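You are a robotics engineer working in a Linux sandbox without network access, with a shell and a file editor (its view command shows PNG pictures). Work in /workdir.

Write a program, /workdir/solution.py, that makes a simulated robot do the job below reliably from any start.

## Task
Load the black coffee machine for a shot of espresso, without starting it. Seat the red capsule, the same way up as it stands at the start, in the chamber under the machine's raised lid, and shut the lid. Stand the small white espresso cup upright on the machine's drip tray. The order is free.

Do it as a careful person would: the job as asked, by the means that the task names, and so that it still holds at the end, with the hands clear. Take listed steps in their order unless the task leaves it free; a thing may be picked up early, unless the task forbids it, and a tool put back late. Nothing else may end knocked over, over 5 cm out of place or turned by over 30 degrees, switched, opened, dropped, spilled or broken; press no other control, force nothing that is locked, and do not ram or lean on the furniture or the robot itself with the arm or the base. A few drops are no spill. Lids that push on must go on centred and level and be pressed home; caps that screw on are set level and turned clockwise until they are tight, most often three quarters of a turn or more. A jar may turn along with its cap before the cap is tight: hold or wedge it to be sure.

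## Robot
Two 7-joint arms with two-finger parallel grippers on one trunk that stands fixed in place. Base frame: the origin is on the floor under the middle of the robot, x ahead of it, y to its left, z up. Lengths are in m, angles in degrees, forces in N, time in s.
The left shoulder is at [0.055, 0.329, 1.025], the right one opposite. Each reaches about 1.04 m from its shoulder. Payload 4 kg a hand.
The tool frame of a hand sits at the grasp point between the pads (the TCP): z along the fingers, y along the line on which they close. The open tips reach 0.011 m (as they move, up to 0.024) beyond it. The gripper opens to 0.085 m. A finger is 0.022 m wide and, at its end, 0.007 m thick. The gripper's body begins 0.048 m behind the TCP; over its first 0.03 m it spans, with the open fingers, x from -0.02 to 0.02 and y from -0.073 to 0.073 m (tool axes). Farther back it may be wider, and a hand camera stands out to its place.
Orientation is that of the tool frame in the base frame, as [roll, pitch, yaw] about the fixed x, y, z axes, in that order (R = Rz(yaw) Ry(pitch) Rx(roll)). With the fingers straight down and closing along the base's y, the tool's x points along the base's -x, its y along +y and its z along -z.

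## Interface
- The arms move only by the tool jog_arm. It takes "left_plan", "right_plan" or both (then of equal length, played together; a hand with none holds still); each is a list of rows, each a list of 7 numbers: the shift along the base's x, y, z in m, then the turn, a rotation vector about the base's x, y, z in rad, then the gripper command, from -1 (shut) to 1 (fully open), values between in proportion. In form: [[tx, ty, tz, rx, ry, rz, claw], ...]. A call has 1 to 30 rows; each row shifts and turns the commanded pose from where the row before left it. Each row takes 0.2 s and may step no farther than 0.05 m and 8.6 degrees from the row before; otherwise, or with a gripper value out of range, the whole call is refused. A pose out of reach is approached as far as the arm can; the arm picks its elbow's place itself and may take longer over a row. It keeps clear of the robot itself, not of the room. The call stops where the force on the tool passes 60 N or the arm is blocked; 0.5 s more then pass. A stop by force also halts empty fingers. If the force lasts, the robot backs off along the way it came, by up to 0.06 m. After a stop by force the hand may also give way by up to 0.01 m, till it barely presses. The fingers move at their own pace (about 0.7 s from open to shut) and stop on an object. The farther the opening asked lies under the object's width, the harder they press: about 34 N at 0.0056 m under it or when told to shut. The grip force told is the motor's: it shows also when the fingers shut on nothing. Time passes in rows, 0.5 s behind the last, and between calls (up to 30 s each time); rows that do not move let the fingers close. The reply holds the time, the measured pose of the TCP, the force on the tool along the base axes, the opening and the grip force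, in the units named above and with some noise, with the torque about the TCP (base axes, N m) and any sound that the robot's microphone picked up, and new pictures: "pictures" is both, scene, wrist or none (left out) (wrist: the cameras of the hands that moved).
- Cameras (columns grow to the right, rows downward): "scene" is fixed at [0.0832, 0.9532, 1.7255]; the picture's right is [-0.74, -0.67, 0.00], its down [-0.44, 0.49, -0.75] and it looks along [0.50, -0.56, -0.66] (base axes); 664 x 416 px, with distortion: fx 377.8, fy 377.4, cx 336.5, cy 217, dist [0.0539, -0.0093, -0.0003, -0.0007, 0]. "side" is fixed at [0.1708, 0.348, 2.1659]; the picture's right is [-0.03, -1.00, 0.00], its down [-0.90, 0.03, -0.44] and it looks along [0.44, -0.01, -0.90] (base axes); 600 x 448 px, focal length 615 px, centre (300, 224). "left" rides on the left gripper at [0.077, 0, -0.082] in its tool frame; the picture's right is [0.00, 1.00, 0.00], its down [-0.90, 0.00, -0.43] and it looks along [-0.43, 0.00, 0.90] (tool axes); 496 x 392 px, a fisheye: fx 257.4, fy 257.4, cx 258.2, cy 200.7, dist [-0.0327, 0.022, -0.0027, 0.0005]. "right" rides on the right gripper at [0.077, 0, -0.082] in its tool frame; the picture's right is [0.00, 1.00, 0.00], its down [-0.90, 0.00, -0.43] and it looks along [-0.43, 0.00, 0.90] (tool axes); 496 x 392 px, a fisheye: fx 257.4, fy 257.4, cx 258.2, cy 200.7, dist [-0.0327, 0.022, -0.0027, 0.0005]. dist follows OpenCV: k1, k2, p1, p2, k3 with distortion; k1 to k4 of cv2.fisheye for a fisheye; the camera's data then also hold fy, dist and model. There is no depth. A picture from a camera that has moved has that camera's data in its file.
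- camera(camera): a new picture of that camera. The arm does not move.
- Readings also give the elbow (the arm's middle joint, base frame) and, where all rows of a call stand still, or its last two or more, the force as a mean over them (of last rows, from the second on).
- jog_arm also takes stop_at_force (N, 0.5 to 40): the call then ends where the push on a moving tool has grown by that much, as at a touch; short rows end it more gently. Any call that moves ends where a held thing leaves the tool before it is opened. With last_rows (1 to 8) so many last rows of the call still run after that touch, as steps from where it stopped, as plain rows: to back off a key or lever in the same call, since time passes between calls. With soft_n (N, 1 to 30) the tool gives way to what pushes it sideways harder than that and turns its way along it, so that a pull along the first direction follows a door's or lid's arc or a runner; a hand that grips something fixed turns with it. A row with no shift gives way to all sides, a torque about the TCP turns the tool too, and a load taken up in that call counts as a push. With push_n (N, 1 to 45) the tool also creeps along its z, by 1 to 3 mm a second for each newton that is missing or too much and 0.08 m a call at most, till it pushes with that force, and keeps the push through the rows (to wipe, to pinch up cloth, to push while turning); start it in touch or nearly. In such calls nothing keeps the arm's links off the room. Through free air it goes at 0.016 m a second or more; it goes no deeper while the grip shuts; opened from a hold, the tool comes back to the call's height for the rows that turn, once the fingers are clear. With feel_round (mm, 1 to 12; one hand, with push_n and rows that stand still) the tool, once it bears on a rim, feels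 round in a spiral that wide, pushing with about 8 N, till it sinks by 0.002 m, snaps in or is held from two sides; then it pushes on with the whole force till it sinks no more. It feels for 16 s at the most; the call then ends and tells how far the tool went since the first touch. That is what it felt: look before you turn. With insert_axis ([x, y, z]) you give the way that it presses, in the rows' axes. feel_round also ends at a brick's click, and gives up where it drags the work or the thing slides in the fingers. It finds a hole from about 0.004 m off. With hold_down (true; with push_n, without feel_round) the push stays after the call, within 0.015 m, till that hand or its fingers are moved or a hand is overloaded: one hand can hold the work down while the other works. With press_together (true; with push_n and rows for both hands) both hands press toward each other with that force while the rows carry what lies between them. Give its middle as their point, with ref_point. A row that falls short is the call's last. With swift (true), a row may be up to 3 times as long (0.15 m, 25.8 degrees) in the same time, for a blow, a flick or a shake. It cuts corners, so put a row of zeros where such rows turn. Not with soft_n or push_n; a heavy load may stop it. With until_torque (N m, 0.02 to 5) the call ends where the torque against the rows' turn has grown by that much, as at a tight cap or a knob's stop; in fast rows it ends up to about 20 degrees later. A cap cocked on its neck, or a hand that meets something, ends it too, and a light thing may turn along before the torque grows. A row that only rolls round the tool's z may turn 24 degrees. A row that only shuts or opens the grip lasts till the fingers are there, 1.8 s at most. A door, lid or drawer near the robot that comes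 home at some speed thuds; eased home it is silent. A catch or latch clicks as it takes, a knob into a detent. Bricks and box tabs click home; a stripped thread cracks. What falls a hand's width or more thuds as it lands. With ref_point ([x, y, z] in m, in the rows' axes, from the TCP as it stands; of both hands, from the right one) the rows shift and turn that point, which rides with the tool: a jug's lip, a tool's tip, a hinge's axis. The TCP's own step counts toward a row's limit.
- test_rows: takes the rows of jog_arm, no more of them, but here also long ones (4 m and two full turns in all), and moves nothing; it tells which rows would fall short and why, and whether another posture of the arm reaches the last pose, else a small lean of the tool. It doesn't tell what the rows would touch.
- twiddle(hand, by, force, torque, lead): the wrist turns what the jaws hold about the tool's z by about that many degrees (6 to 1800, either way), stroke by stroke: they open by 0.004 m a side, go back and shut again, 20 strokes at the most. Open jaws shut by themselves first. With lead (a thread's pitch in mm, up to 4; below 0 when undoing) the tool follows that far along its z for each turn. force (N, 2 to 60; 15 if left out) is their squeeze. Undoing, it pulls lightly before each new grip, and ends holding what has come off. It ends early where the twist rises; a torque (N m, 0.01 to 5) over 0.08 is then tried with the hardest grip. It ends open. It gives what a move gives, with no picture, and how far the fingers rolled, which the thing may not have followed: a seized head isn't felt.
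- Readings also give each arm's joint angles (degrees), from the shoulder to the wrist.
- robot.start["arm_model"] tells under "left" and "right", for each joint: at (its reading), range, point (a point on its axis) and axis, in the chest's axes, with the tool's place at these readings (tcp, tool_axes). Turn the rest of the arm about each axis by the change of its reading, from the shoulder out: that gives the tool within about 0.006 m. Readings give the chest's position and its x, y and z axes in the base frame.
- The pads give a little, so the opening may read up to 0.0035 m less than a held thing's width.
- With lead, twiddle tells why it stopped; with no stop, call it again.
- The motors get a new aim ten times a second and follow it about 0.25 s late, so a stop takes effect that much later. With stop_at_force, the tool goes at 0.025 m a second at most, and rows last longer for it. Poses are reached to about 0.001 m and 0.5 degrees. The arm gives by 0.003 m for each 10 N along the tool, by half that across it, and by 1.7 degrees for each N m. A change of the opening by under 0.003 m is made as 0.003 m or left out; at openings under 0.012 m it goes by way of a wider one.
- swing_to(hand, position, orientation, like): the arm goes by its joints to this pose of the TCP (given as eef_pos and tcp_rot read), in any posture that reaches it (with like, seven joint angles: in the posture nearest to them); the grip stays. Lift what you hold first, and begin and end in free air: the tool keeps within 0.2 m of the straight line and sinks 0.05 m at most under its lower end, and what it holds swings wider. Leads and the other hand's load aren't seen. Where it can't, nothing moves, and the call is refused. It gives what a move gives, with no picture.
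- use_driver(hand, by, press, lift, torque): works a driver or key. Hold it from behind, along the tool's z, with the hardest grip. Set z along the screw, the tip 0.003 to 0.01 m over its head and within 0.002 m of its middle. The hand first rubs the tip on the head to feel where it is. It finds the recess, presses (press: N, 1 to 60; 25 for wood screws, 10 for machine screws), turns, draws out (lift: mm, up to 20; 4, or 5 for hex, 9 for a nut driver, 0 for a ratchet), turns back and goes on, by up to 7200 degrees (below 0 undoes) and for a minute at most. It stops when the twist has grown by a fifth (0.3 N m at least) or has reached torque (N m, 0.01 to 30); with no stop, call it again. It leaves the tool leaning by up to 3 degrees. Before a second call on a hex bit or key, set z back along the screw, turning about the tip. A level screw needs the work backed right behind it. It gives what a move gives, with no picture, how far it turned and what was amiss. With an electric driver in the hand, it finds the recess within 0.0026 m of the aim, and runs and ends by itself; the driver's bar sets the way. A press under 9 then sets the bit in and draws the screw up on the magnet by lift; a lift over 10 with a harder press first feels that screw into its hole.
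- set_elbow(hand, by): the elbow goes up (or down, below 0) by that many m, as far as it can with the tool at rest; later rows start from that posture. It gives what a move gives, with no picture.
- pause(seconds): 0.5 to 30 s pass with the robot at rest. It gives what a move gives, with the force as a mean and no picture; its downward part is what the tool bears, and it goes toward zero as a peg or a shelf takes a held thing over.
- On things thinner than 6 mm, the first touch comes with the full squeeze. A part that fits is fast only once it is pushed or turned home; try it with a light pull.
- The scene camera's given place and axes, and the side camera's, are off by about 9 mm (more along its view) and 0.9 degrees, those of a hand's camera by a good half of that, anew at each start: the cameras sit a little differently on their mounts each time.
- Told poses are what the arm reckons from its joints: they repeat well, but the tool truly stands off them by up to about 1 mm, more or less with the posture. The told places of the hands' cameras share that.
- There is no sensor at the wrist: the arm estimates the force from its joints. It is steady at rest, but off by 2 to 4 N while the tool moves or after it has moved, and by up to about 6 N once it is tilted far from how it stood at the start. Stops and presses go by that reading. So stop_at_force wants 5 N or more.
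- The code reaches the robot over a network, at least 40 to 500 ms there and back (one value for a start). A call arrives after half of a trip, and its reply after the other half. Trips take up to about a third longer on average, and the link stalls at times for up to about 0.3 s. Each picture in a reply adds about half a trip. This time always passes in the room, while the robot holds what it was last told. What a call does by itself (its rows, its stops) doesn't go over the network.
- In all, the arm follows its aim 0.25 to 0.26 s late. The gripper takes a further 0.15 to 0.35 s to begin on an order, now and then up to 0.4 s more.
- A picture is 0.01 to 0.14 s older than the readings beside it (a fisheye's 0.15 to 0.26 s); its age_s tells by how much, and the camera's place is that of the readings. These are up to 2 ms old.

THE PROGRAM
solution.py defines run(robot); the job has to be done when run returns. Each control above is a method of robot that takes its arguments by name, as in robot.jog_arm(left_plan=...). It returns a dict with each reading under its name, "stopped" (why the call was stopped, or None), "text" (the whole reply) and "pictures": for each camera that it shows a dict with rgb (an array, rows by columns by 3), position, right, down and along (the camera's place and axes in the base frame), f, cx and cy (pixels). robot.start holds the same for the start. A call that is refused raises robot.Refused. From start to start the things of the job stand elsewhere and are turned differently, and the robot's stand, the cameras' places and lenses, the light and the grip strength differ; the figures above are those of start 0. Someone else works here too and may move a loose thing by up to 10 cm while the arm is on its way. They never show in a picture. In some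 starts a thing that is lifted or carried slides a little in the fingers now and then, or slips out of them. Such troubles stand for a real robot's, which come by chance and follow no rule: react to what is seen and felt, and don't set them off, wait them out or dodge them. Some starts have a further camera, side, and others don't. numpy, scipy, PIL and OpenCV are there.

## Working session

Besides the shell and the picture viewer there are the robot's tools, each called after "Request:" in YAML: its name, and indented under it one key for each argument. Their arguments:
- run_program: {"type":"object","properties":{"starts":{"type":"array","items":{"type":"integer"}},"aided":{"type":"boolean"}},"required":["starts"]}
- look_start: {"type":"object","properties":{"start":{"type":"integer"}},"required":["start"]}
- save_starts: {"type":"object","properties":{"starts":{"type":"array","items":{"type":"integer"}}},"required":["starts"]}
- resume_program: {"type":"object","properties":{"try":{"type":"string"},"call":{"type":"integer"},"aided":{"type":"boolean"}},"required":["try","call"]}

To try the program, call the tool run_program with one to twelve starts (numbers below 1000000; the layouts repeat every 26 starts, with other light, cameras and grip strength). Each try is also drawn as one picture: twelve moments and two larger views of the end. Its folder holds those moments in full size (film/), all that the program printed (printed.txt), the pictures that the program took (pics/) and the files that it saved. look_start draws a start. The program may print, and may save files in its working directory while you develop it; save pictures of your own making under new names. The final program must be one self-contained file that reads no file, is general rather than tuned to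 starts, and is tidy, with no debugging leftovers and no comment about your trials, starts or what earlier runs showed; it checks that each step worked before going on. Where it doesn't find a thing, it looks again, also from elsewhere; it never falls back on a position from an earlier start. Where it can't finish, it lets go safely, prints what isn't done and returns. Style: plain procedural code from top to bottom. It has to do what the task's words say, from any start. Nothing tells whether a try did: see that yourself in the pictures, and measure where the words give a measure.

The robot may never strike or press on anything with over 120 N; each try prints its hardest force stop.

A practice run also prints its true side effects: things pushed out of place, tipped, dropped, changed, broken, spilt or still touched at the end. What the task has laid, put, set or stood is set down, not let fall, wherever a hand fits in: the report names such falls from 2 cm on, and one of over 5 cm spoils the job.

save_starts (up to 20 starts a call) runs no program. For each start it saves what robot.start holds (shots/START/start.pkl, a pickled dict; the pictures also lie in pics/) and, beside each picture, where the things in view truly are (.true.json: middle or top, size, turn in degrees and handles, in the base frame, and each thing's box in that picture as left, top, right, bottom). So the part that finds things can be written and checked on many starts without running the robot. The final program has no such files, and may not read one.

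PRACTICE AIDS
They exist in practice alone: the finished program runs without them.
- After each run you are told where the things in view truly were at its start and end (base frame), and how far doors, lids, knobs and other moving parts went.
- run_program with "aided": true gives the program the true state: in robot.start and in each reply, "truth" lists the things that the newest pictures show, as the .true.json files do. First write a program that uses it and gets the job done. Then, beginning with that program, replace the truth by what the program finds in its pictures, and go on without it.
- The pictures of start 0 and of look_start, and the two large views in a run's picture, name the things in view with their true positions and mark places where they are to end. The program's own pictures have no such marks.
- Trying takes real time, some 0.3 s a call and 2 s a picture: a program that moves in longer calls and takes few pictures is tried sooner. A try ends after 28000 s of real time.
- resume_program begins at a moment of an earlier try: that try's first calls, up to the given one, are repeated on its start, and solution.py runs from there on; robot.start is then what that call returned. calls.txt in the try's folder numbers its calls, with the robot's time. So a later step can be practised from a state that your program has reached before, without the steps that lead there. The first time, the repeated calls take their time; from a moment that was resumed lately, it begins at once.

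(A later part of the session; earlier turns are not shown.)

```bash
cd /workdir; ls; ls runs dev; wc solution.py; cat solution.py
```

```text
dev
pics
runs
shots
solution.py
start0
dev:
ba.py
c4.pkl
hand.py
hand2.py
lg.sh
lib.py
m0.png
m1.png
m2.png
mont.py
s0.png
s1.png
s2.png
summ.py
wire.py
z.png
z2.py
zoom.py

runs:
003_start4
003_start5
004_start4
004_start5
005_start4
005_start5
006_start1
006_start10
006_start12
006_start15
006_start24
006_start3
006_start7
006_start8
  239  1783 12567 solution.py
import numpy as np, pickle
from scipy.spatial.transform import Rotation

COUNTER = 0.92
HEAD_TOP = 1.138
TRAY_TOP = 0.936
HINGE = np.array([0.061, 0.0, 1.146])
FIXTURES = np.array([
    [-0.061, 0.05, -0.064, 0.064, 0.80, 0.936],
    [-0.036, 0.05, -0.048, 0.048, 1.07, 1.138],
    [-0.018, 0.00, -0.009, 0.009, 1.05, 1.07],
    [0.046, 0.30, -0.064, 0.064, 0.80, 1.14],
    [0.000, 0.06, -0.042, 0.042, 1.20, 1.26],
    [-0.08, 0.35, 0.19, 0.70, 0.80, 1.24],
    [0.015, 0.35, -0.22, 0.90, 1.34, 2.00],
    [-0.275, 0.35, -1.5, 1.00, 0.80, 0.924],
])
np.set_printoptions(suppress=True, linewidth=200)
LOG = open('log.txt', 'w')
def log(*a):
    print(*[np.round(x, 4) if isinstance(x, (np.ndarray, float)) else x for x in a], file=LOG, flush=True)

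def heading(az):
    return np.array([np.cos(np.radians(az)), np.sin(np.radians(az)), 0.0])
def wrap(a):
    return (a + 180) % 360 - 180
UP = np.array([0, 0, 1.0])
def axes(az, tilt):
    f, c, s = heading(az), np.cos(np.radians(tilt)), np.sin(np.radians(tilt))
    x, z = c * f + s * UP, s * f - c * UP
    return np.stack([x, np.cross(z, x), z], 1)
def pose(p, az, tilt):
    return np.array([*p, az, tilt], float)
def shifted(q, d):
    return q + np.array([*d, 0, 0])
def tool(s):
    r, h = s['reading'], s['hand']
    R = Rotation.from_euler('xyz', r[h + '_tcp_rot'], degrees=True).as_matrix()
    return s['M'].T @ (np.array(r[h + '_eef_pos']) - s['o']), s['M'].T @ R
def here(s):
    p, R = tool(s)
    az = s['az'] + wrap(np.degrees(np.arctan2(R[0, 1], -R[1, 1])) - s['az'])
    return pose(p, az, np.degrees(np.arctan2(R[:, 2] @ heading(az), -R[2, 2])))
def between(path, step, turn):
    out = []
    for a, b in zip(path, path[1:]):
        n = int(max(np.linalg.norm((b - a)[:3]) / step, np.linalg.norm((b - a)[3:]) / turn)) + 1
        out += [a + (b - a) * (i + 1) / n for i in range(n)]
    return out
def rows_to(s, path, step, turn):
    p, R = tool(s)
    rows = []
    for q in between([here(s), *path], step, turn):
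        Q = axes(*q[3:])
        rows.append([*(s['M'] @ (q[:3] - p)).tolist(), *(s['M'] @ Rotation.from_matrix(Q @ R.T).as_rotvec()).tolist(), s['claw']])
        p, R = q[:3], Q
    return rows
def reachable(s, path):
    t = s['robot'].test_rows(**{s['hand'] + '_plan': rows_to(s, path, 0.4, 60)})['text']
    if 'fall short' in t: log('   test:', t[:200])
    return 'fall short' not in t
def move(s, path, step=0.03, **kw):
    rows = rows_to(s, path, step, 6)
    if not kw: rows += [[0] * 6 + [s['claw']]]
    for i in range(0, len(rows), 30):
        r = s['reading'] = s['robot'].jog_arm(**{s['hand'] + '_plan': rows[i:i + 30]}, **kw)
        s['az'] = here(s)[3]
        if r['stopped']: break
    s['az'] = path[-1][3]
    h = s['hand']
    log('move', path[-1], 'err', here(s) - path[-1], str(r['stopped'])[:40], [int(x) for x in r[h + '_joint angles']], 'elb', round(r[h + '_elbow'][2], 2), r[h + '_ft_force'], r[h + '_finger_gap'], r['time_s'], [l for l in r['text'].split('\n') if 'sound' in l or 'heard' in l or 'reach' in l])
    return not r['stopped'] and np.linalg.norm((here(s) - path[-1])[:3]) < 0.005
def grip(s, gap):
    s['claw'] = float(np.clip(gap / 0.0425 - 1, -1, 1))
    r = s['reading'] = s['robot'].jog_arm(**{s['hand'] + '_plan': [[0] * 6 + [s['claw']]] * 3})
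    log('grip', gap, r[s['hand'] + '_finger_gap'], r[s['hand'] + '_finger_force'], [l for l in r['text'].split('\n') if 'sound' in l or 'heard' in l])
    return r[s['hand'] + '_finger_gap']
def look(s, tag):
    r = s['robot'].camera(camera=s['hand'])
    T = s['T']
    for t in r['truth']:
        key = t['name']
        if key == 'coffee capsule':
            p = s['M'].T @ (np.array(t['centre']) - s['o'])
            key = 'teal' if np.linalg.norm(p[:2] - [-.176, -.06]) < .003 else 'red'
        T[key] = t
    s['pics'].append(dict(tag=tag, pic=r['pictures'][s['hand']], reading={k: v for k, v in s['reading'].items() if k not in ('pictures', 'truth')}, T=dict(T), claw=s['claw']))
    pickle.dump((s['pics'], s['o'], s['M'], s['hand']), open('log.pkl', 'wb'))
    log(' look', tag, 'red', red(s) if 'red' in T else None, T.get('red', {}).get('tilt'), 'cup', cup(s), T['espresso cup']['tilt'], 'lid', T['capsule lid']['now'])
def red(s):
    return s['M'].T @ (np.array(s['T']['red']['centre']) - s['o']) - [0, 0, .013]
def cup(s):
    t = s['T']['espresso cup']
    h = wrap(t['yaw'] - s['yaw'])
    return np.array([*(s['M'].T @ (np.array(t['centre']) - s['o']) - 0.0145 * heading(h) - [0, 0, .029]), h])

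def hand_balls(gap):
    g = gap / 2
    half = [[0, g + .003, .008, .009], [0, g + .003, -.008, .009], [0, g + .012, -.026, .015], [0, g + .012, -.045, .018], [0, .048, -.066, .02], [0, .017, -.068, .02], [.065, .024, -.154, .023]]
    mid = [[-.043, 0, -.091, .017], [-.043, 0, -.104, .017], [.082, 0, -.094, .019], [0, 0, -.125, .04]] + [[0, 0, z, .046] for z in np.arange(-.16, -.33, -.03)]
    return np.array(half + [[x, -y, z, r] for x, y, z, r in half] + mid)
def clearance(path, balls, posts):
    P = np.concatenate([q[:3] + balls[:, :3] @ axes(*q[3:]).T for q in path])
    r = np.tile(balls[:, 3], len(path))
    d = np.maximum(FIXTURES[:, ::2] - P[:, None], P[:, None] - FIXTURES[:, 1::2])
    out = (np.linalg.norm(np.maximum(d, 0), axis=2).min(1) - r).min()
    for x, y, radius, top in posts:
        d = np.stack([np.hypot(P[:, 0] - x, P[:, 1] - y) - radius, P[:, 2] - top], 1)
        out = min(out, (np.linalg.norm(np.maximum(d, 0), axis=1) - r).min())
    return out
def natural(s, p):
    d = p - s['shoulder']
    return np.degrees(np.arctan2(d[1], d[0]))
def route(s, a, b, balls, posts, margin=0.012):
    for back, rise in ((None, 0), (-.17, 0), (-.22, 0), (None, .06), (-.22, .06), (-.28, 0), (-.22, .12), (-.3, .15)):
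        top = max(a[2], b[2]) + rise
        a1, b1 = a.copy(), b.copy()
        a1[2] = b1[2] = top
        via = [a1, b1] if back is None else [a1, np.r_[min(a[0], back), a1[1:]], np.r_[min(b[0], back), b1[1:]], b1]
        path = [q for q, p in zip(via + [b], [a] + via) if np.abs(q - p).max() > 1e-6]
        if path and clearance(between([a] + path, .02, 8), balls, posts) > margin or not path:
            return path or [b]
    return None

def run(robot):
    T = {t['name']: t for t in robot.start['truth']}
    yaw = T['capsule chamber']['yaw']
    o = np.array(T['capsule chamber']['top'][:2] + [0]); M = Rotation.from_euler('z', yaw, degrees=True).as_matrix()
    hand = 'left' if o[1] > 0 else 'right'
    s = dict(robot=robot, reading=robot.start, o=o, M=M, yaw=yaw, hand=hand, claw=1.0, T=T, pics=[])
    m = robot.start['arm_model'][hand]
    s['shoulder'] = M.T @ (np.array(m['point'][1]) + robot.start['chest position'] - o)
    s['az'] = 180 * np.sign(m['at'][6] * m['axis'][6][2]) - yaw
    az0 = 0.45 * natural(s, np.zeros(3))
    q = here(s)
    move(s, [pose([q[0], q[1], 1.2], (q[3] + az0) / 2, 0), pose([q[0], q[1], 1.21], az0, 0), pose([-.32, -.08, 1.21], az0, 45)])
    look(s, 'survey')
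    for d in (-20, 25):
        move(s, [pose(-.12 * heading(az0 + d) + 1.19 * UP, az0 + d, 60)]); look(s, 'machine')
    posts = [(-.021, -.134, .052, 1.07), (-.176, -.06, .018, .946), (.109, -.18, .062, 1.2)]
    move(s, [pose([-.2, -.05, 1.15], az0, 60)])
    # cup
    TILT = 66
    for attempt in range(4):
        c = cup(s); P = posts + [(*red(s)[:2], .018, .946)]
        opts = []
        for phi in (-45, -35, -20, 0, 20, 35, 45, 150, 160, 170, 180, -170, -160, -150):
            az = wrap(c[3] - phi)
            if abs(az) > 100: continue
            g = pose(c[:3] - .003 * heading(az) + .055 * UP, az, TILT)
            cl = clearance([g, shifted(g, .05 * UP)], hand_balls(.085), P)
            if cl > .005: opts.append((abs(az - .6 * natural(s, c[:3])) + (25 if abs(phi) < 30 else 0) + 2000 * max(0, .02 - cl), phi, g))
        plan = None
        for cost, phi, g in sorted(opts, key=lambda x: x[0]):
            azp = float(np.clip(np.sign(phi) * 48 - phi, -12, 12)) if abs(phi) < 90 else 0.
            x = min(-.011, .037 - .067 * np.cos(np.radians(azp + phi)))
            put = pose(np.array([x, 0, TRAY_TOP + .055]) - .003 * heading(azp), azp, TILT)
            pre = shifted(put, [-.11, 0, .015])
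            Q = axes(*g[3:])
            load = np.array([[*(Q.T @ (c[:3] + d * heading(c[3]) + z * UP - g[:3])), r] for d, z, r in ((0, .03, .031), (.045, .028, .023))])
            hover = shifted(g, .05 * UP)
            to = route(s, here(s), hover, hand_balls(.085), P + [(*c[:2], .03, .978)])
            carry = route(s, shifted(g, .04 * UP), pre, np.vstack([hand_balls(.058), load]), P, .008)
            log('cup opt', cost, phi, g, to is not None, carry is not None)
            if to and carry and reachable(s, to + [g, shifted(g, .04 * UP)] + carry + [put]):
                plan = 1; break
        if not plan: log('no plan'); return
        move(s, to); look(s, 'cup_hover')
        if np.abs(cup(s) - c)[:3].max() > .002: continue
        move(s, [g], .012); look(s, 'cup_at')
        if np.abs(cup(s) - c)[:3].max() > .002:
            move(s, [hover]); continue
        break
    grip(s, 0); look(s, 'cup_grip')
    move(s, [shifted(g, .04 * UP)], .012); look(s, 'cup_held')
    move(s, carry, .02); look(s, 'cup_held')
    move(s, [shifted(put, .012 * UP)], .015); look(s, 'cup_held')
    move(s, [shifted(put, -.005 * UP)], .002, stop_at_force=5); look(s, 'cup_down')
    grip(s, .078)
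    move(s, [shifted(here(s), -.03 * heading(azp) + .012 * UP), shifted(pre, .03 * UP)], .015); look(s, 'cup_done')
    # capsule
    TILT = 57
    grip(s, .06)
    corner = lambda az, tilt, tip: axes(az, tilt) @ [-.011, 0, tip]
    P = posts + [(x, 0, .03, .994)]
    for attempt in range(4):
        c = red(s)
        opts = []
        for az in range(-90, 100, 10):
            g = pose(c + .008 * heading(az) + .012 * UP - corner(az, TILT, .023), az, TILT)
            cl = clearance([g, shifted(g, .05 * UP)], hand_balls(.06), P)
            if cl > .003: opts.append((abs(az - .6 * natural(s, c)) + 2000 * max(0, .02 - cl), az, g))
        plan = None
        for cost, az, g in sorted(opts, key=lambda x: x[0]):
            put = pose(.008 * heading(az0) + (HEAD_TOP + .0015) * UP - corner(az0, TILT, .023), az0, TILT)
            pre = shifted(put, -.06 * heading(az0) + .025 * UP)
            hover = shifted(g, .04 * UP)
            to = route(s, here(s), hover, hand_balls(.06), P + [(*c[:2], .018, .946)])
            low = shifted(put, -.13 * heading(az0) - .1 * UP)
            carry = route(s, hover, low, hand_balls(.03), P)
            log('cap opt', cost, g, to is not None, carry is not None)
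            if to and carry:
                carry += [shifted(low, .125 * UP), pre]
                if reachable(s, to + [g, hover] + carry + [put]):
                    plan = 1; break
        if not plan: log('no plan'); return
        move(s, to); look(s, 'cap_hover')
        if np.abs(red(s) - c).max() > .002: continue
        move(s, [g], .012); look(s, 'cap_at')
        if np.abs(red(s) - c).max() > .002:
            move(s, [hover]); continue
        break
    grip(s, 0); look(s, 'cap_grip')
    move(s, [hover], .012); look(s, 'cap_held')
    move(s, carry, .02); look(s, 'cap_pre')
    off = red(s) - here(s)[:3]
    log('off', off)
    top = pose([-off[0], -off[1], HEAD_TOP + .006 - off[2]], az0, TILT)
    move(s, [shifted(top, .006 * UP), top], .012); look(s, 'cap_over')
    move(s, [np.r_[top[:2], put[2:]]], .002, stop_at_force=5); look(s, 'cap_in')
    grip(s, .045); look(s, 'cap_let')
    move(s, [shifted(here(s), .015 * UP), shifted(pre, -.02 * heading(az0))], .015); look(s, 'cap_done')
    # lid
    grip(s, 0)
    TILT = 66
    at = lambda p: pose(np.array(p) - corner(az0, TILT, .024), az0, TILT)
    arc = lambda a: at(HINGE + .105 * np.array([-np.cos(np.radians(a)), 0, np.sin(np.radians(a))]))
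    move(s, [at([-.07, 0, 1.275]), at([.034, 0, 1.275])], .02); look(s, 'lid_over')
    move(s, [arc(a) for a in range(75, 9, -5)], .008)
    move(s, [shifted(arc(10), -.03 * UP)], .002, stop_at_force=8)
    q = here(s)
    for i in range(12):
        r = s['reading'] = robot.jog_arm(**{hand + '_plan': [[0, 0, -.0015, 0, 0, 0, -1]] * 2 + [[0] * 6 + [-1]] * 2})
        log('press', here(s) - q, r[hand + '_ft_force'], r.get('heard'), r['stopped'])
        if 'click' in r['text'] or r[hand + '_ft_force'][2] > 50: break
    look(s, 'lid')
    move(s, [arc(20), pose(-.08 * heading(az0) + 1.2 * UP, az0, 60)]); look(s, 'lid_done')
    move(s, [pose([-.17, 0, 1.08], az0, 75)]); look(s, 'end')
    move(s, [pose([-.25, 0, 1.2], az0, 60)])
```

```bash
cd /workdir; cat dev/lg.sh; cat dev/lib.py; cat dev/ba.py; cat dev/mont.py; ls runs/006_start3 runs/006_start3/*/ | head -120
```

```text
#!/bin/bash
sed -E 's/ +/ /g; s/\[ /[/g; s/ \]/]/g; s/([0-9])0*e\+00/\1/g' "$@" | grep -v '^right_\|^left_\|^chest\|^time_s\|^right joints\|^left joints'
import pickle,json,glob,numpy as np,cv2
def load(s):
    d=pickle.load(open(f'/workdir/shots/{s}/start.pkl','rb'))
    T={}
    for f in glob.glob(f'/workdir/shots/{s}/pics/*.true.json'):
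        for t in json.load(open(f))['things']:
            T[(t['name'],tuple(t.get('centre',t.get('top'))))]=t
    ch=[t for k,t in T.items() if k[0]=='capsule chamber'][0]
    a=np.radians(ch['yaw']);R=np.array([[np.cos(a),-np.sin(a),0],[np.sin(a),np.cos(a),0],[0,0,1]]);o=np.array(ch['top'][:2]+[0])
    return d,T,R,o
def project(c,P):
    P=np.atleast_2d(np.asarray(P,float))-np.asarray(c['position'])
    X=P@np.asarray(c['right']);Y=P@np.asarray(c['down']);Z=P@np.asarray(c['along'])
    k=c.get('dist',np.zeros(5))
    if c.get('model')=='fisheye':
        r=np.hypot(X,Y)+1e-12;t=np.arctan2(r,Z);t2=t*t
        s=t*(1+t2*(k[0]+t2*(k[1]+t2*(k[2]+t2*k[3]))))/r
        u,v=X*s,Y*s
    else:
        x,y=X/Z,Y/Z;r2=x*x+y*y;s=1+r2*(k[0]+r2*(k[1]+r2*k[4]))
        u=x*s+2*k[2]*x*y+k[3]*(r2+2*x*x);v=y*s+k[2]*(r2+2*y*y)+2*k[3]*x*y
    return np.stack([c['cx']+c['f']*u,c['cy']+c.get('fy',c['f'])*v],-1)
def rays(c,uv):
    uv=np.atleast_2d(np.asarray(uv,float)).reshape(-1,1,2)
    K=np.array([[c['f'],0,c['cx']],[0,c.get('fy',c['f']),c['cy']],[0,0,1.]])
    k=np.asarray(c.get('dist',np.zeros(5)),float)
    if c.get('model')=='fisheye': n=cv2.fisheye.undistortPoints(uv,K,k)
    else: n=cv2.undistortPoints(uv,K,k)
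    n=n.reshape(-1,2)
    d=n[:,:1]*np.asarray(c['right'])+n[:,1:]*np.asarray(c['down'])+np.asarray(c['along'])
    return d/np.linalg.norm(d,axis=1,keepdims=True)
def loadpic(png):
    c=json.load(open(png[:-4]+'.json'))
    for k in ('position','right','down','along','dist'):
        if k in c:c[k]=np.array(c[k],float)
    c['rgb']=cv2.imread(png)[:,:,::-1].copy()
    return c
from lib import *
import sys
from scipy.spatial.transform import Rotation as Rot
from scipy.optimize import least_squares
def corr(c,x):
    B=np.stack([c['right'],c['down'],c['along']],1);u,_,v=np.linalg.svd(B);B=u@v
    c=dict(c);c['position']=c['position']+B@x[:3];B=B@Rot.from_rotvec(x[3:6]).as_matrix()
    c['right'],c['down'],c['along']=B.T
    if len(x)>6: c['f']=c['f']*(1+x[6]);c['fy']=c['fy']*(1+x[6]);c['cx']=c['cx']+257*x[7];c['cy']=c['cy']+257*x[8]
    return c
def calib(cs,n=6):
    sift=cv2.SIFT_create(contrastThreshold=0.02);F=[]
    for c in cs:
        g=cv2.resize(cv2.cvtColor(c['rgb'],cv2.COLOR_RGB2GRAY),None,fx=2,fy=2,interpolation=cv2.INTER_CUBIC)
        m=np.zeros_like(g);cv2.circle(m,(int(2*c['cx']),int(2*c['cy'])),480,255,-1);m[470:]=0
        k,d=sift.detectAndCompute(g,m);F.append((np.array([p.pt for p in k])/2-.375,d))
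    Ms=[]
    for i in range(len(cs)):
        for j in range(i):
            if np.linalg.norm(cs[i]['position']-cs[j]['position'])<.03:continue
            mm=[a for a,b in cv2.BFMatcher().knnMatch(F[i][1],F[j][1],k=2) if a.distance<.7*b.distance]
            if len(mm)>5: Ms.append((i,j,F[i][0][[m.queryIdx for m in mm]],F[j][0][[m.trainIdx for m in mm]]))
    def res(x):
        C=[corr(c,x) for c in cs];o=[]
        for i,j,a,b in Ms:
            ra,rb=rays(C[i],a),rays(C[j],b);t=C[j]['position']-C[i]['position'];t/=np.linalg.norm(t)
            o.append(257*(np.cross(ra,rb)@t)/np.sqrt((np.cross(ra,t)**2).sum(1)+(np.cross(rb,t)**2).sum(1)))
        return np.concatenate(o)
    x=np.zeros(n)
    r=res(x);k=0;N=[]
    for i,j,a,b in Ms:
        ok=abs(r[k:k+len(a)])<5;k+=len(a)
        if ok.sum()>3:N.append((i,j,a[ok],b[ok]))
    Ms=N
    for fs in (2,.5,.25):
        x=least_squares(res,x,loss='cauchy',f_scale=fs,x_scale=.01).x
    r=res(x);print(len(r),np.median(abs(res(x*0))),np.median(abs(r)),x[:3]*1000,np.degrees(x[3:6]),x[6:]*257,np.percentile(abs(r),[25,50,75,90]))
    k=0
    if 0:
      for i,j,a,b in Ms:print(i,j,len(a),np.round([np.median(r[k:k+len(a)]),np.median(abs(r[k:k+len(a)]))],2),end=';');k+=len(a)
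    return x
if __name__=='__main__':
    fs=sorted(glob.glob('/workdir/runs/003_start4/pics/0*_left.png'))[1:]
    cs=[loadpic(f) for f in fs];calib(cs,9);x=calib(cs)
    pickle.dump({f[-12:-9]:corr(c,x) for f,c in zip(fs,cs)},open('c4.pkl','wb'))
import sys,cv2,numpy as np
def mont(ims,cols,out):
    H=max(i.shape[0] for i in ims);W=max(i.shape[1] for i in ims)
    ims=[cv2.copyMakeBorder(i,0,H-i.shape[0],0,W-i.shape[1],0) for i in ims]
    while len(ims)%cols: ims.append(ims[0]*0)
    cv2.imwrite(out,np.vstack([np.hstack(ims[i:i+cols]) for i in range(0,len(ims),cols)]))
if __name__=='__main__':
    cols=int(sys.argv[1]);sc=float(sys.argv[2]);g=float(sys.argv[3]);ims=[]
    for f in sys.argv[4:]:
        im=cv2.imread(f);im=(255*(im/255.)**g).astype(np.uint8)
        im=cv2.resize(im,None,fx=sc,fy=sc,interpolation=cv2.INTER_CUBIC if sc>1 else cv2.INTER_AREA)
        cv2.putText(im,f.split('/')[-1][:-4],(3,14),0,.5,(0,255,255),1);ims.append(im)
    mont(ims,cols,'/workdir/dev/z.png')
runs/006_start3:
calls.txt
film
film.png
log.pkl
log.txt
pics
printed.txt
solution.py

runs/006_start3/film/:
00_0s.png
01_13s.png
02_24s.png
03_33s.png
04_43s.png
05_56s.png
06_67s.png
07_78s.png
08_90s.png
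09_96s.png
10_108s.png
11_118s.png

runs/006_start3/pics/:
000_left.json
000_left.png
000_right.json
000_right.png
000_scene.json
000_scene.png
000_side.json
000_side.png
004_left.json
004_left.png
007_left.json
007_left.png
009_left.json
009_left.png
014_left.json
014_left.png
017_left.json
017_left.png
019_left.json
019_left.png
021_left.json
021_left.png
024_left.json
024_left.png
026_left.json
026_left.png
029_left.json
029_left.png
032_left.json
032_left.png
037_left.json
037_left.png
040_left.json
040_left.png
042_left.json
042_left.png
044_left.json
044_left.png
047_left.json
047_left.png
053_left.json
053_left.png
065_left.json
065_left.png
067_left.json
067_left.png
070_left.json
070_left.png
074_left.json
074_left.png
094_left.json
094_left.png
097_left.json
097_left.png
099_left.json
099_left.png
```

```bash
cd /workdir; bash dev/lg.sh runs/006_start3/log.txt | cut -c1-260; cat runs/006_start3/printed.txt | tail -20
```

```text
move [-0.32 -0.08 1.21 3.3722 45.] err [0.001 0.0005 0.001 0.04 0.0006] None [-103, -36, -46, 102, -61, 75, 54] elb 1.36 [0.5, -0.4, -0.2] 0.0851 10.7 []
 look survey red [-0.156 0.1 0.92] 0 cup [-0.1936 -0.2564 0.92 158.] 0 lid 62.0
move [-0.115 0.0343 1.19 -16.6278 60.] err [-0.0007 -0.0001 -0.0004 0.1683 -0.0996] None [-169, -32, -108, 83, -91, 75, 87] elb 1.38 [1.2, -0.7, -1.0] 0.0851 13.5 []
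 look machine red [-0.156 0.1 0.92] 0 cup [-0.1936 -0.2564 0.92 158.] 0 lid 62.0
move [-0.1056 -0.057 1.19 28.3722 60.] err [0.0002 -0.0001 0.0008 -0.1986 0.2002] None [-126, -57, -69, 86, -75, 51, 20] elb 1.25 [-0.8, 0.3, -0.1] 0.0851 16.2 []
 look machine red [-0.156 0.1 0.92] 0 cup [-0.1936 -0.2564 0.92 158.] 0 lid 62.0
move [-0.2 -0.05 1.15 3.3722 60.] err [-0.0003 0. -0.0006 -0.2052 0.0012] None [-120, -33, -75, 113, -94, 51, 80] elb 1.37 [1.0, -1.5, 0.5] 0.0851 18.5 []
cup opt 2.8788 170 [-0.1965 -0.2558 0.975 -12. 66.] True True
move [-0.1965 -0.2558 1.025 -12. 66.] err [0.0007 0.0006 0.0005 0.1741 0.0003] None [-110, -55, -87, 127, -133, 60, 98] elb 1.26 [0.7, -0.6, -0.7] 0.0851 21.9 []
 look cup_hover red [-0.156 0.1 0.92] 0 cup [-0.1936 -0.2564 0.92 158.] 0 lid 62.0
move [-0.1965 -0.2558 0.975 -12. 66.] err [-0.0002 0.0001 -0.0005 0.1651 -0.0994] None [-113, -62, -93, 130, -142, 65, 101] elb 1.21 [0.2, -0.8, 0.1] 0.0851 24.1 []
 look cup_at red [-0.156 0.1 0.92] 0 cup [-0.1936 -0.2564 0.92 158.] 0 lid 62.0
grip 0 0.0595 39.7 []
 look cup_grip red [-0.156 0.1 0.92] 0 cup [-0.1935 -0.2552 0.92 159.] 0 lid 62.0
move [-0.1965 -0.2558 1.015 -12. 66.] err [-0.0003 -0.0005 0. -0.2432 0.0009] None [-110, -57, -88, 128, -134, 62, 99] elb 1.24 [-0.7, -0.4, -1.9] 0.0595 28.5 []
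 look cup_held red [-0.156 0.1 0.92] 0 cup [-0.1936 -0.2554 0.96 158.] 0 lid 62.0
move [-0.124 0. 1.006 0. 66.] err [0.0004 0.0007 -0.0005 0.1523 -0.0986] None [-150, -58, -96, 117, -133, 75, 103] elb 1.24 [-0.3, -0.3, 0.0] 0.0595 32.7 []
 look cup_held red [-0.156 0.1 0.92] 0 cup [-0.1207 0.0017 0.951 171.] 0 lid 62.0
move [-0.014 0. 1.003 0. 66.] err [0.0002 -0.0009 0.0001 0.0523 -0.0986] None [-153, -64, -100, 97, -134, 63, 91] elb 1.2 [-0.5, -1.1, -1.2] 0.0595 35.4 []
 look cup_held red [-0.156 0.1 0.92] 0 cup [-0.0107 -0.0003 0.948 171.] 0 lid 62.0
move [-0.014 0. 0.986 0. 66.] err [0.0002 -0.0002 0.0047 -0.4253 0.3003] stopped in row 9 (left hand): the force [-154, -65, -100, 97, -136, 64, 93] elb 1.19 [0.2, -0.3, 0.6] 0.0595 38.3 []
 look cup_down red [-0.156 0.1 0.92] 0 cup [-0.0107 0.0005 0.936 170.] 0 lid 62.0
grip 0.078 0.0784 0.1 []
move [-0.124 0. 1.036 0. 66.] err [-0.0007 -0.0005 -0.0004 0.1557 -0.299] None [-148, -56, -92, 115, -128, 73, 100] elb 1.25 [0.0, -1.0, 0.2] 0.0784 43.2 []
 look cup_done red [-0.156 0.1 0.92] 0 cup [-0.0107 0.0005 0.936 170.] 0 lid 62.0
grip 0.06 0.0605 0.0 []
cap opt 8.1374 [-0.1612 0.0991 0.9538 10. 57.] True True
move [-0.1612 0.0991 0.9938 10. 57.] err [-0.0002 0.0009 0.0005 -0.0362 0.2008] None [-157, -57, -92, 114, -120, 71, 95] elb 1.25 [0.4, -0.5, 0.3] 0.0605 47.5 []
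 look cap_hover red [-0.156 0.1 0.92] 0 cup [-0.0107 0.0005 0.936 170.] 0 lid 62.0
move [-0.1612 0.0991 0.9538 10. 57.] err [-0.0006 -0.0005 -0.0005 -0.0487 -0.0995] None [-158, -61, -95, 116, -126, 73, 99] elb 1.22 [0.3, -1.0, 0.7] 0.0605 49.5 []
 look cap_at red [-0.156 0.1 0.92] 0 cup [-0.0107 0.0005 0.936 170.] 0 lid 62.0
grip 0 0.0288 40.2 []
 look cap_grip red [-0.156 0.1 0.92] 0 cup [-0.0107 0.0005 0.936 170.] 0 lid 62.0
move [-0.1612 0.0991 0.9938 10. 57.] err [0. 0.0002 -0.0003 -0.0484 0.0005] None [-157, -57, -92, 114, -119, 71, 96] elb 1.25 [0.3, -0.6, -1.7] 0.0288 53.8 []
 look cap_held red [-0.156 0.101 0.96] 0 cup [-0.0107 0.0005 0.936 170.] 0 lid 62.0
move [-0.0652 -0.0038 1.1863 3.3722 57.] err [-0.0832 0.0531 -0.1256 3.7441 -0.1999] stopped in row 7 (left hand): the held t [-148, -51, -85, 109, -109, 67, 86] elb 1.28 [0.0, -0.2, -0.2] 0.0 56.2 ['heard: thud']
 look cap_pre red [-0.602 -0.28 0.068] 70 cup [-0.0107 0.0005 0.936 170.] 0 lid 62.0
off [-0.4536 -0.3293 -0.9927]
move [0.4536 0.3293 2.1367 3.3722 57.] err [-0.4744 -0.2221 -0.8478 2.9278 -0.] None [-175, -46, -87, 47, -95, 76, 40] elb 1.31 [-0.5, 0.1, -0.7] 0.0 64.4 ['left hand out of reach, approached as far as the arm can: row 1 (row 1: joint 1 at its end (1 is at the
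 look cap_over red [-1.305 0.151 0.] 0 cup [-0.0107 0.0005 0.936 170.] 0 lid 62.0
move [0.4536 0.3293 1.1613 3.3722 57.] err [-0.4581 -0.231 0.1237 1.5872 0.4401] None [-175, -47, -90, 44, -93, 73, 40] elb 1.31 [-0.5, -0.8, -1.1] 0.0 74.5 ['left hand out of reach, approached as far as the arm can: row 2 (row 2: joint 1 at its end (1 is at t
 look cap_in red [-1.305 0.151 0.] 0 cup [-0.0107 0.0005 0.936 170.] 0 lid 62.0
grip 0.045 0.0454 0.0 []
 look cap_let red [-1.305 0.151 0.] 0 cup [-0.0107 0.0005 0.936 170.] 0 lid 62.0
move [-0.0852 -0.005 1.1863 3.3722 57.] err [0.0799 0.1027 0.101 1.5872 0.4401] None [-175, -47, -90, 44, -93, 73, 40] elb 1.31 [-0.5, -1.0, 0.8] 0.0454 77.9 ['left hand out of reach, approached as far as the arm can: row 1 (row 1: joint 1 at its end (1 is at 
 look cap_done red [-1.305 0.151 0.] 0 cup [-0.0107 0.0005 0.936 170.] 0 lid 62.0
grip 0 0.0 32.3 []
move [0.0166 -0.001 1.2948 3.3722 66.] err [0. -0.0005 -0.0005 -0.024 0.0014] None [-158, -47, -86, 58, -97, 62, 45] elb 1.3 [-0.1, 0.4, -0.7] 0.0 83.6 []
 look lid_over red [-1.305 0.151 0.] 0 cup [-0.0107 0.0005 0.936 170.] 0 lid 62.0
move [-0.0598 -0.001 1.184 3.3722 66.] err [-0.0004 0.0003 0.0001 -0.0297 0.2009] None [-146, -48, -85, 91, -109, 61, 72] elb 1.3 [0.7, 0.6, 0.5] 0.0 91.4 []
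move [-0.0598 -0.001 1.154 3.3722 66.] err [-0.0005 0. 0.0208 -0.089 0.3001] stopped in row 10 (left hand): the force [-145, -48, -85, 92, -110, 61, 74] elb 1.3 [1.5, 1.0, 2.4] 0.0 94.1 []
press [-0.0001 0. -0.0003 0.0169 0.2999] [1.3, 0.5, 5.2] None None
press [-0.0003 0.0001 -0.0005 0.0249 0.5999] [1.9, 0.3, 8.7] None None
press [-0.0004 0.0001 -0.0008 0.0169 0.9999] [2.2, -0.2, 11.9] None None
press [-0.0004 0.0001 -0.0011 0.0244 1.2999] [2.1, 0.0, 15.4] None None
press [-0.0005 0.0002 -0.0013 0.0391 1.5002] [-0.6, -1.3, 18.9] None None
press [-0.0006 0.0002 -0.0016 -0.054 1.7004] [-0.4, -1.4, 21.7] None None
press [-0.0008 0.0002 -0.0019 -0.055 2.1004] [0.2, -1.6, 24.8] None None
press [-0.001 0.0002 -0.0022 -0.049 2.4007] [0.5, -1.7, 28.3] None None
press [-0.0012 0.0002 -0.0024 -0.1437 2.801] [0.8, -2.0, 31.7] None None
press [-0.0013 0.0002 -0.0026 -0.0448 3.101] [0.8, -2.1, 34.9] None None
press [-0.0014 0.0002 -0.0028 -0.1397 3.4014] [1.4, -2.5, 37.2] None None
press [-0.0017 0.0005 -0.0059 -0.1334 3.4019] [1.2, -3.8, 37.5] click None
 look lid red [-1.305 0.151 0.] 0 cup [-0.0107 0.0005 0.936 170.] 0 lid -0.0
move [-0.0799 -0.0047 1.2 3.3722 60.] err [0.0022 0.0004 -0.0274 0.4305 -3.0981] None [-146, -47, -83, 86, -95, 65, 62] elb 1.31 [3.8, 0.6, 7.9] 0.0 114.0 []
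 look lid_done red [-1.305 0.151 0.] 0 cup [-0.0107 0.0005 0.936 170.] 0 lid -0.0
move [-0.17 0. 1.08 3.3722 75.] err [-0.0006 -0.0002 -0.0037 -0.3943 -0.5991] None [-144, -51, -89, 127, -135, 77, 109] elb 1.28 [-0.4, -0.3, -1.4] 0.0 116.2 []
 look end red [-1.305 0.151 0.] 0 cup [-0.0107 0.0005 0.936 170.] 0 lid -0.0
move [-0.25 0. 1.2 3.3722 60.] err [-0.0004 0.0001 0.0002 0.1278 -0.] None [-124, -36, -59, 111, -88, 70, 79] elb 1.36 [0.3, 0.2, 1.0] 0.0 118.3 []
```

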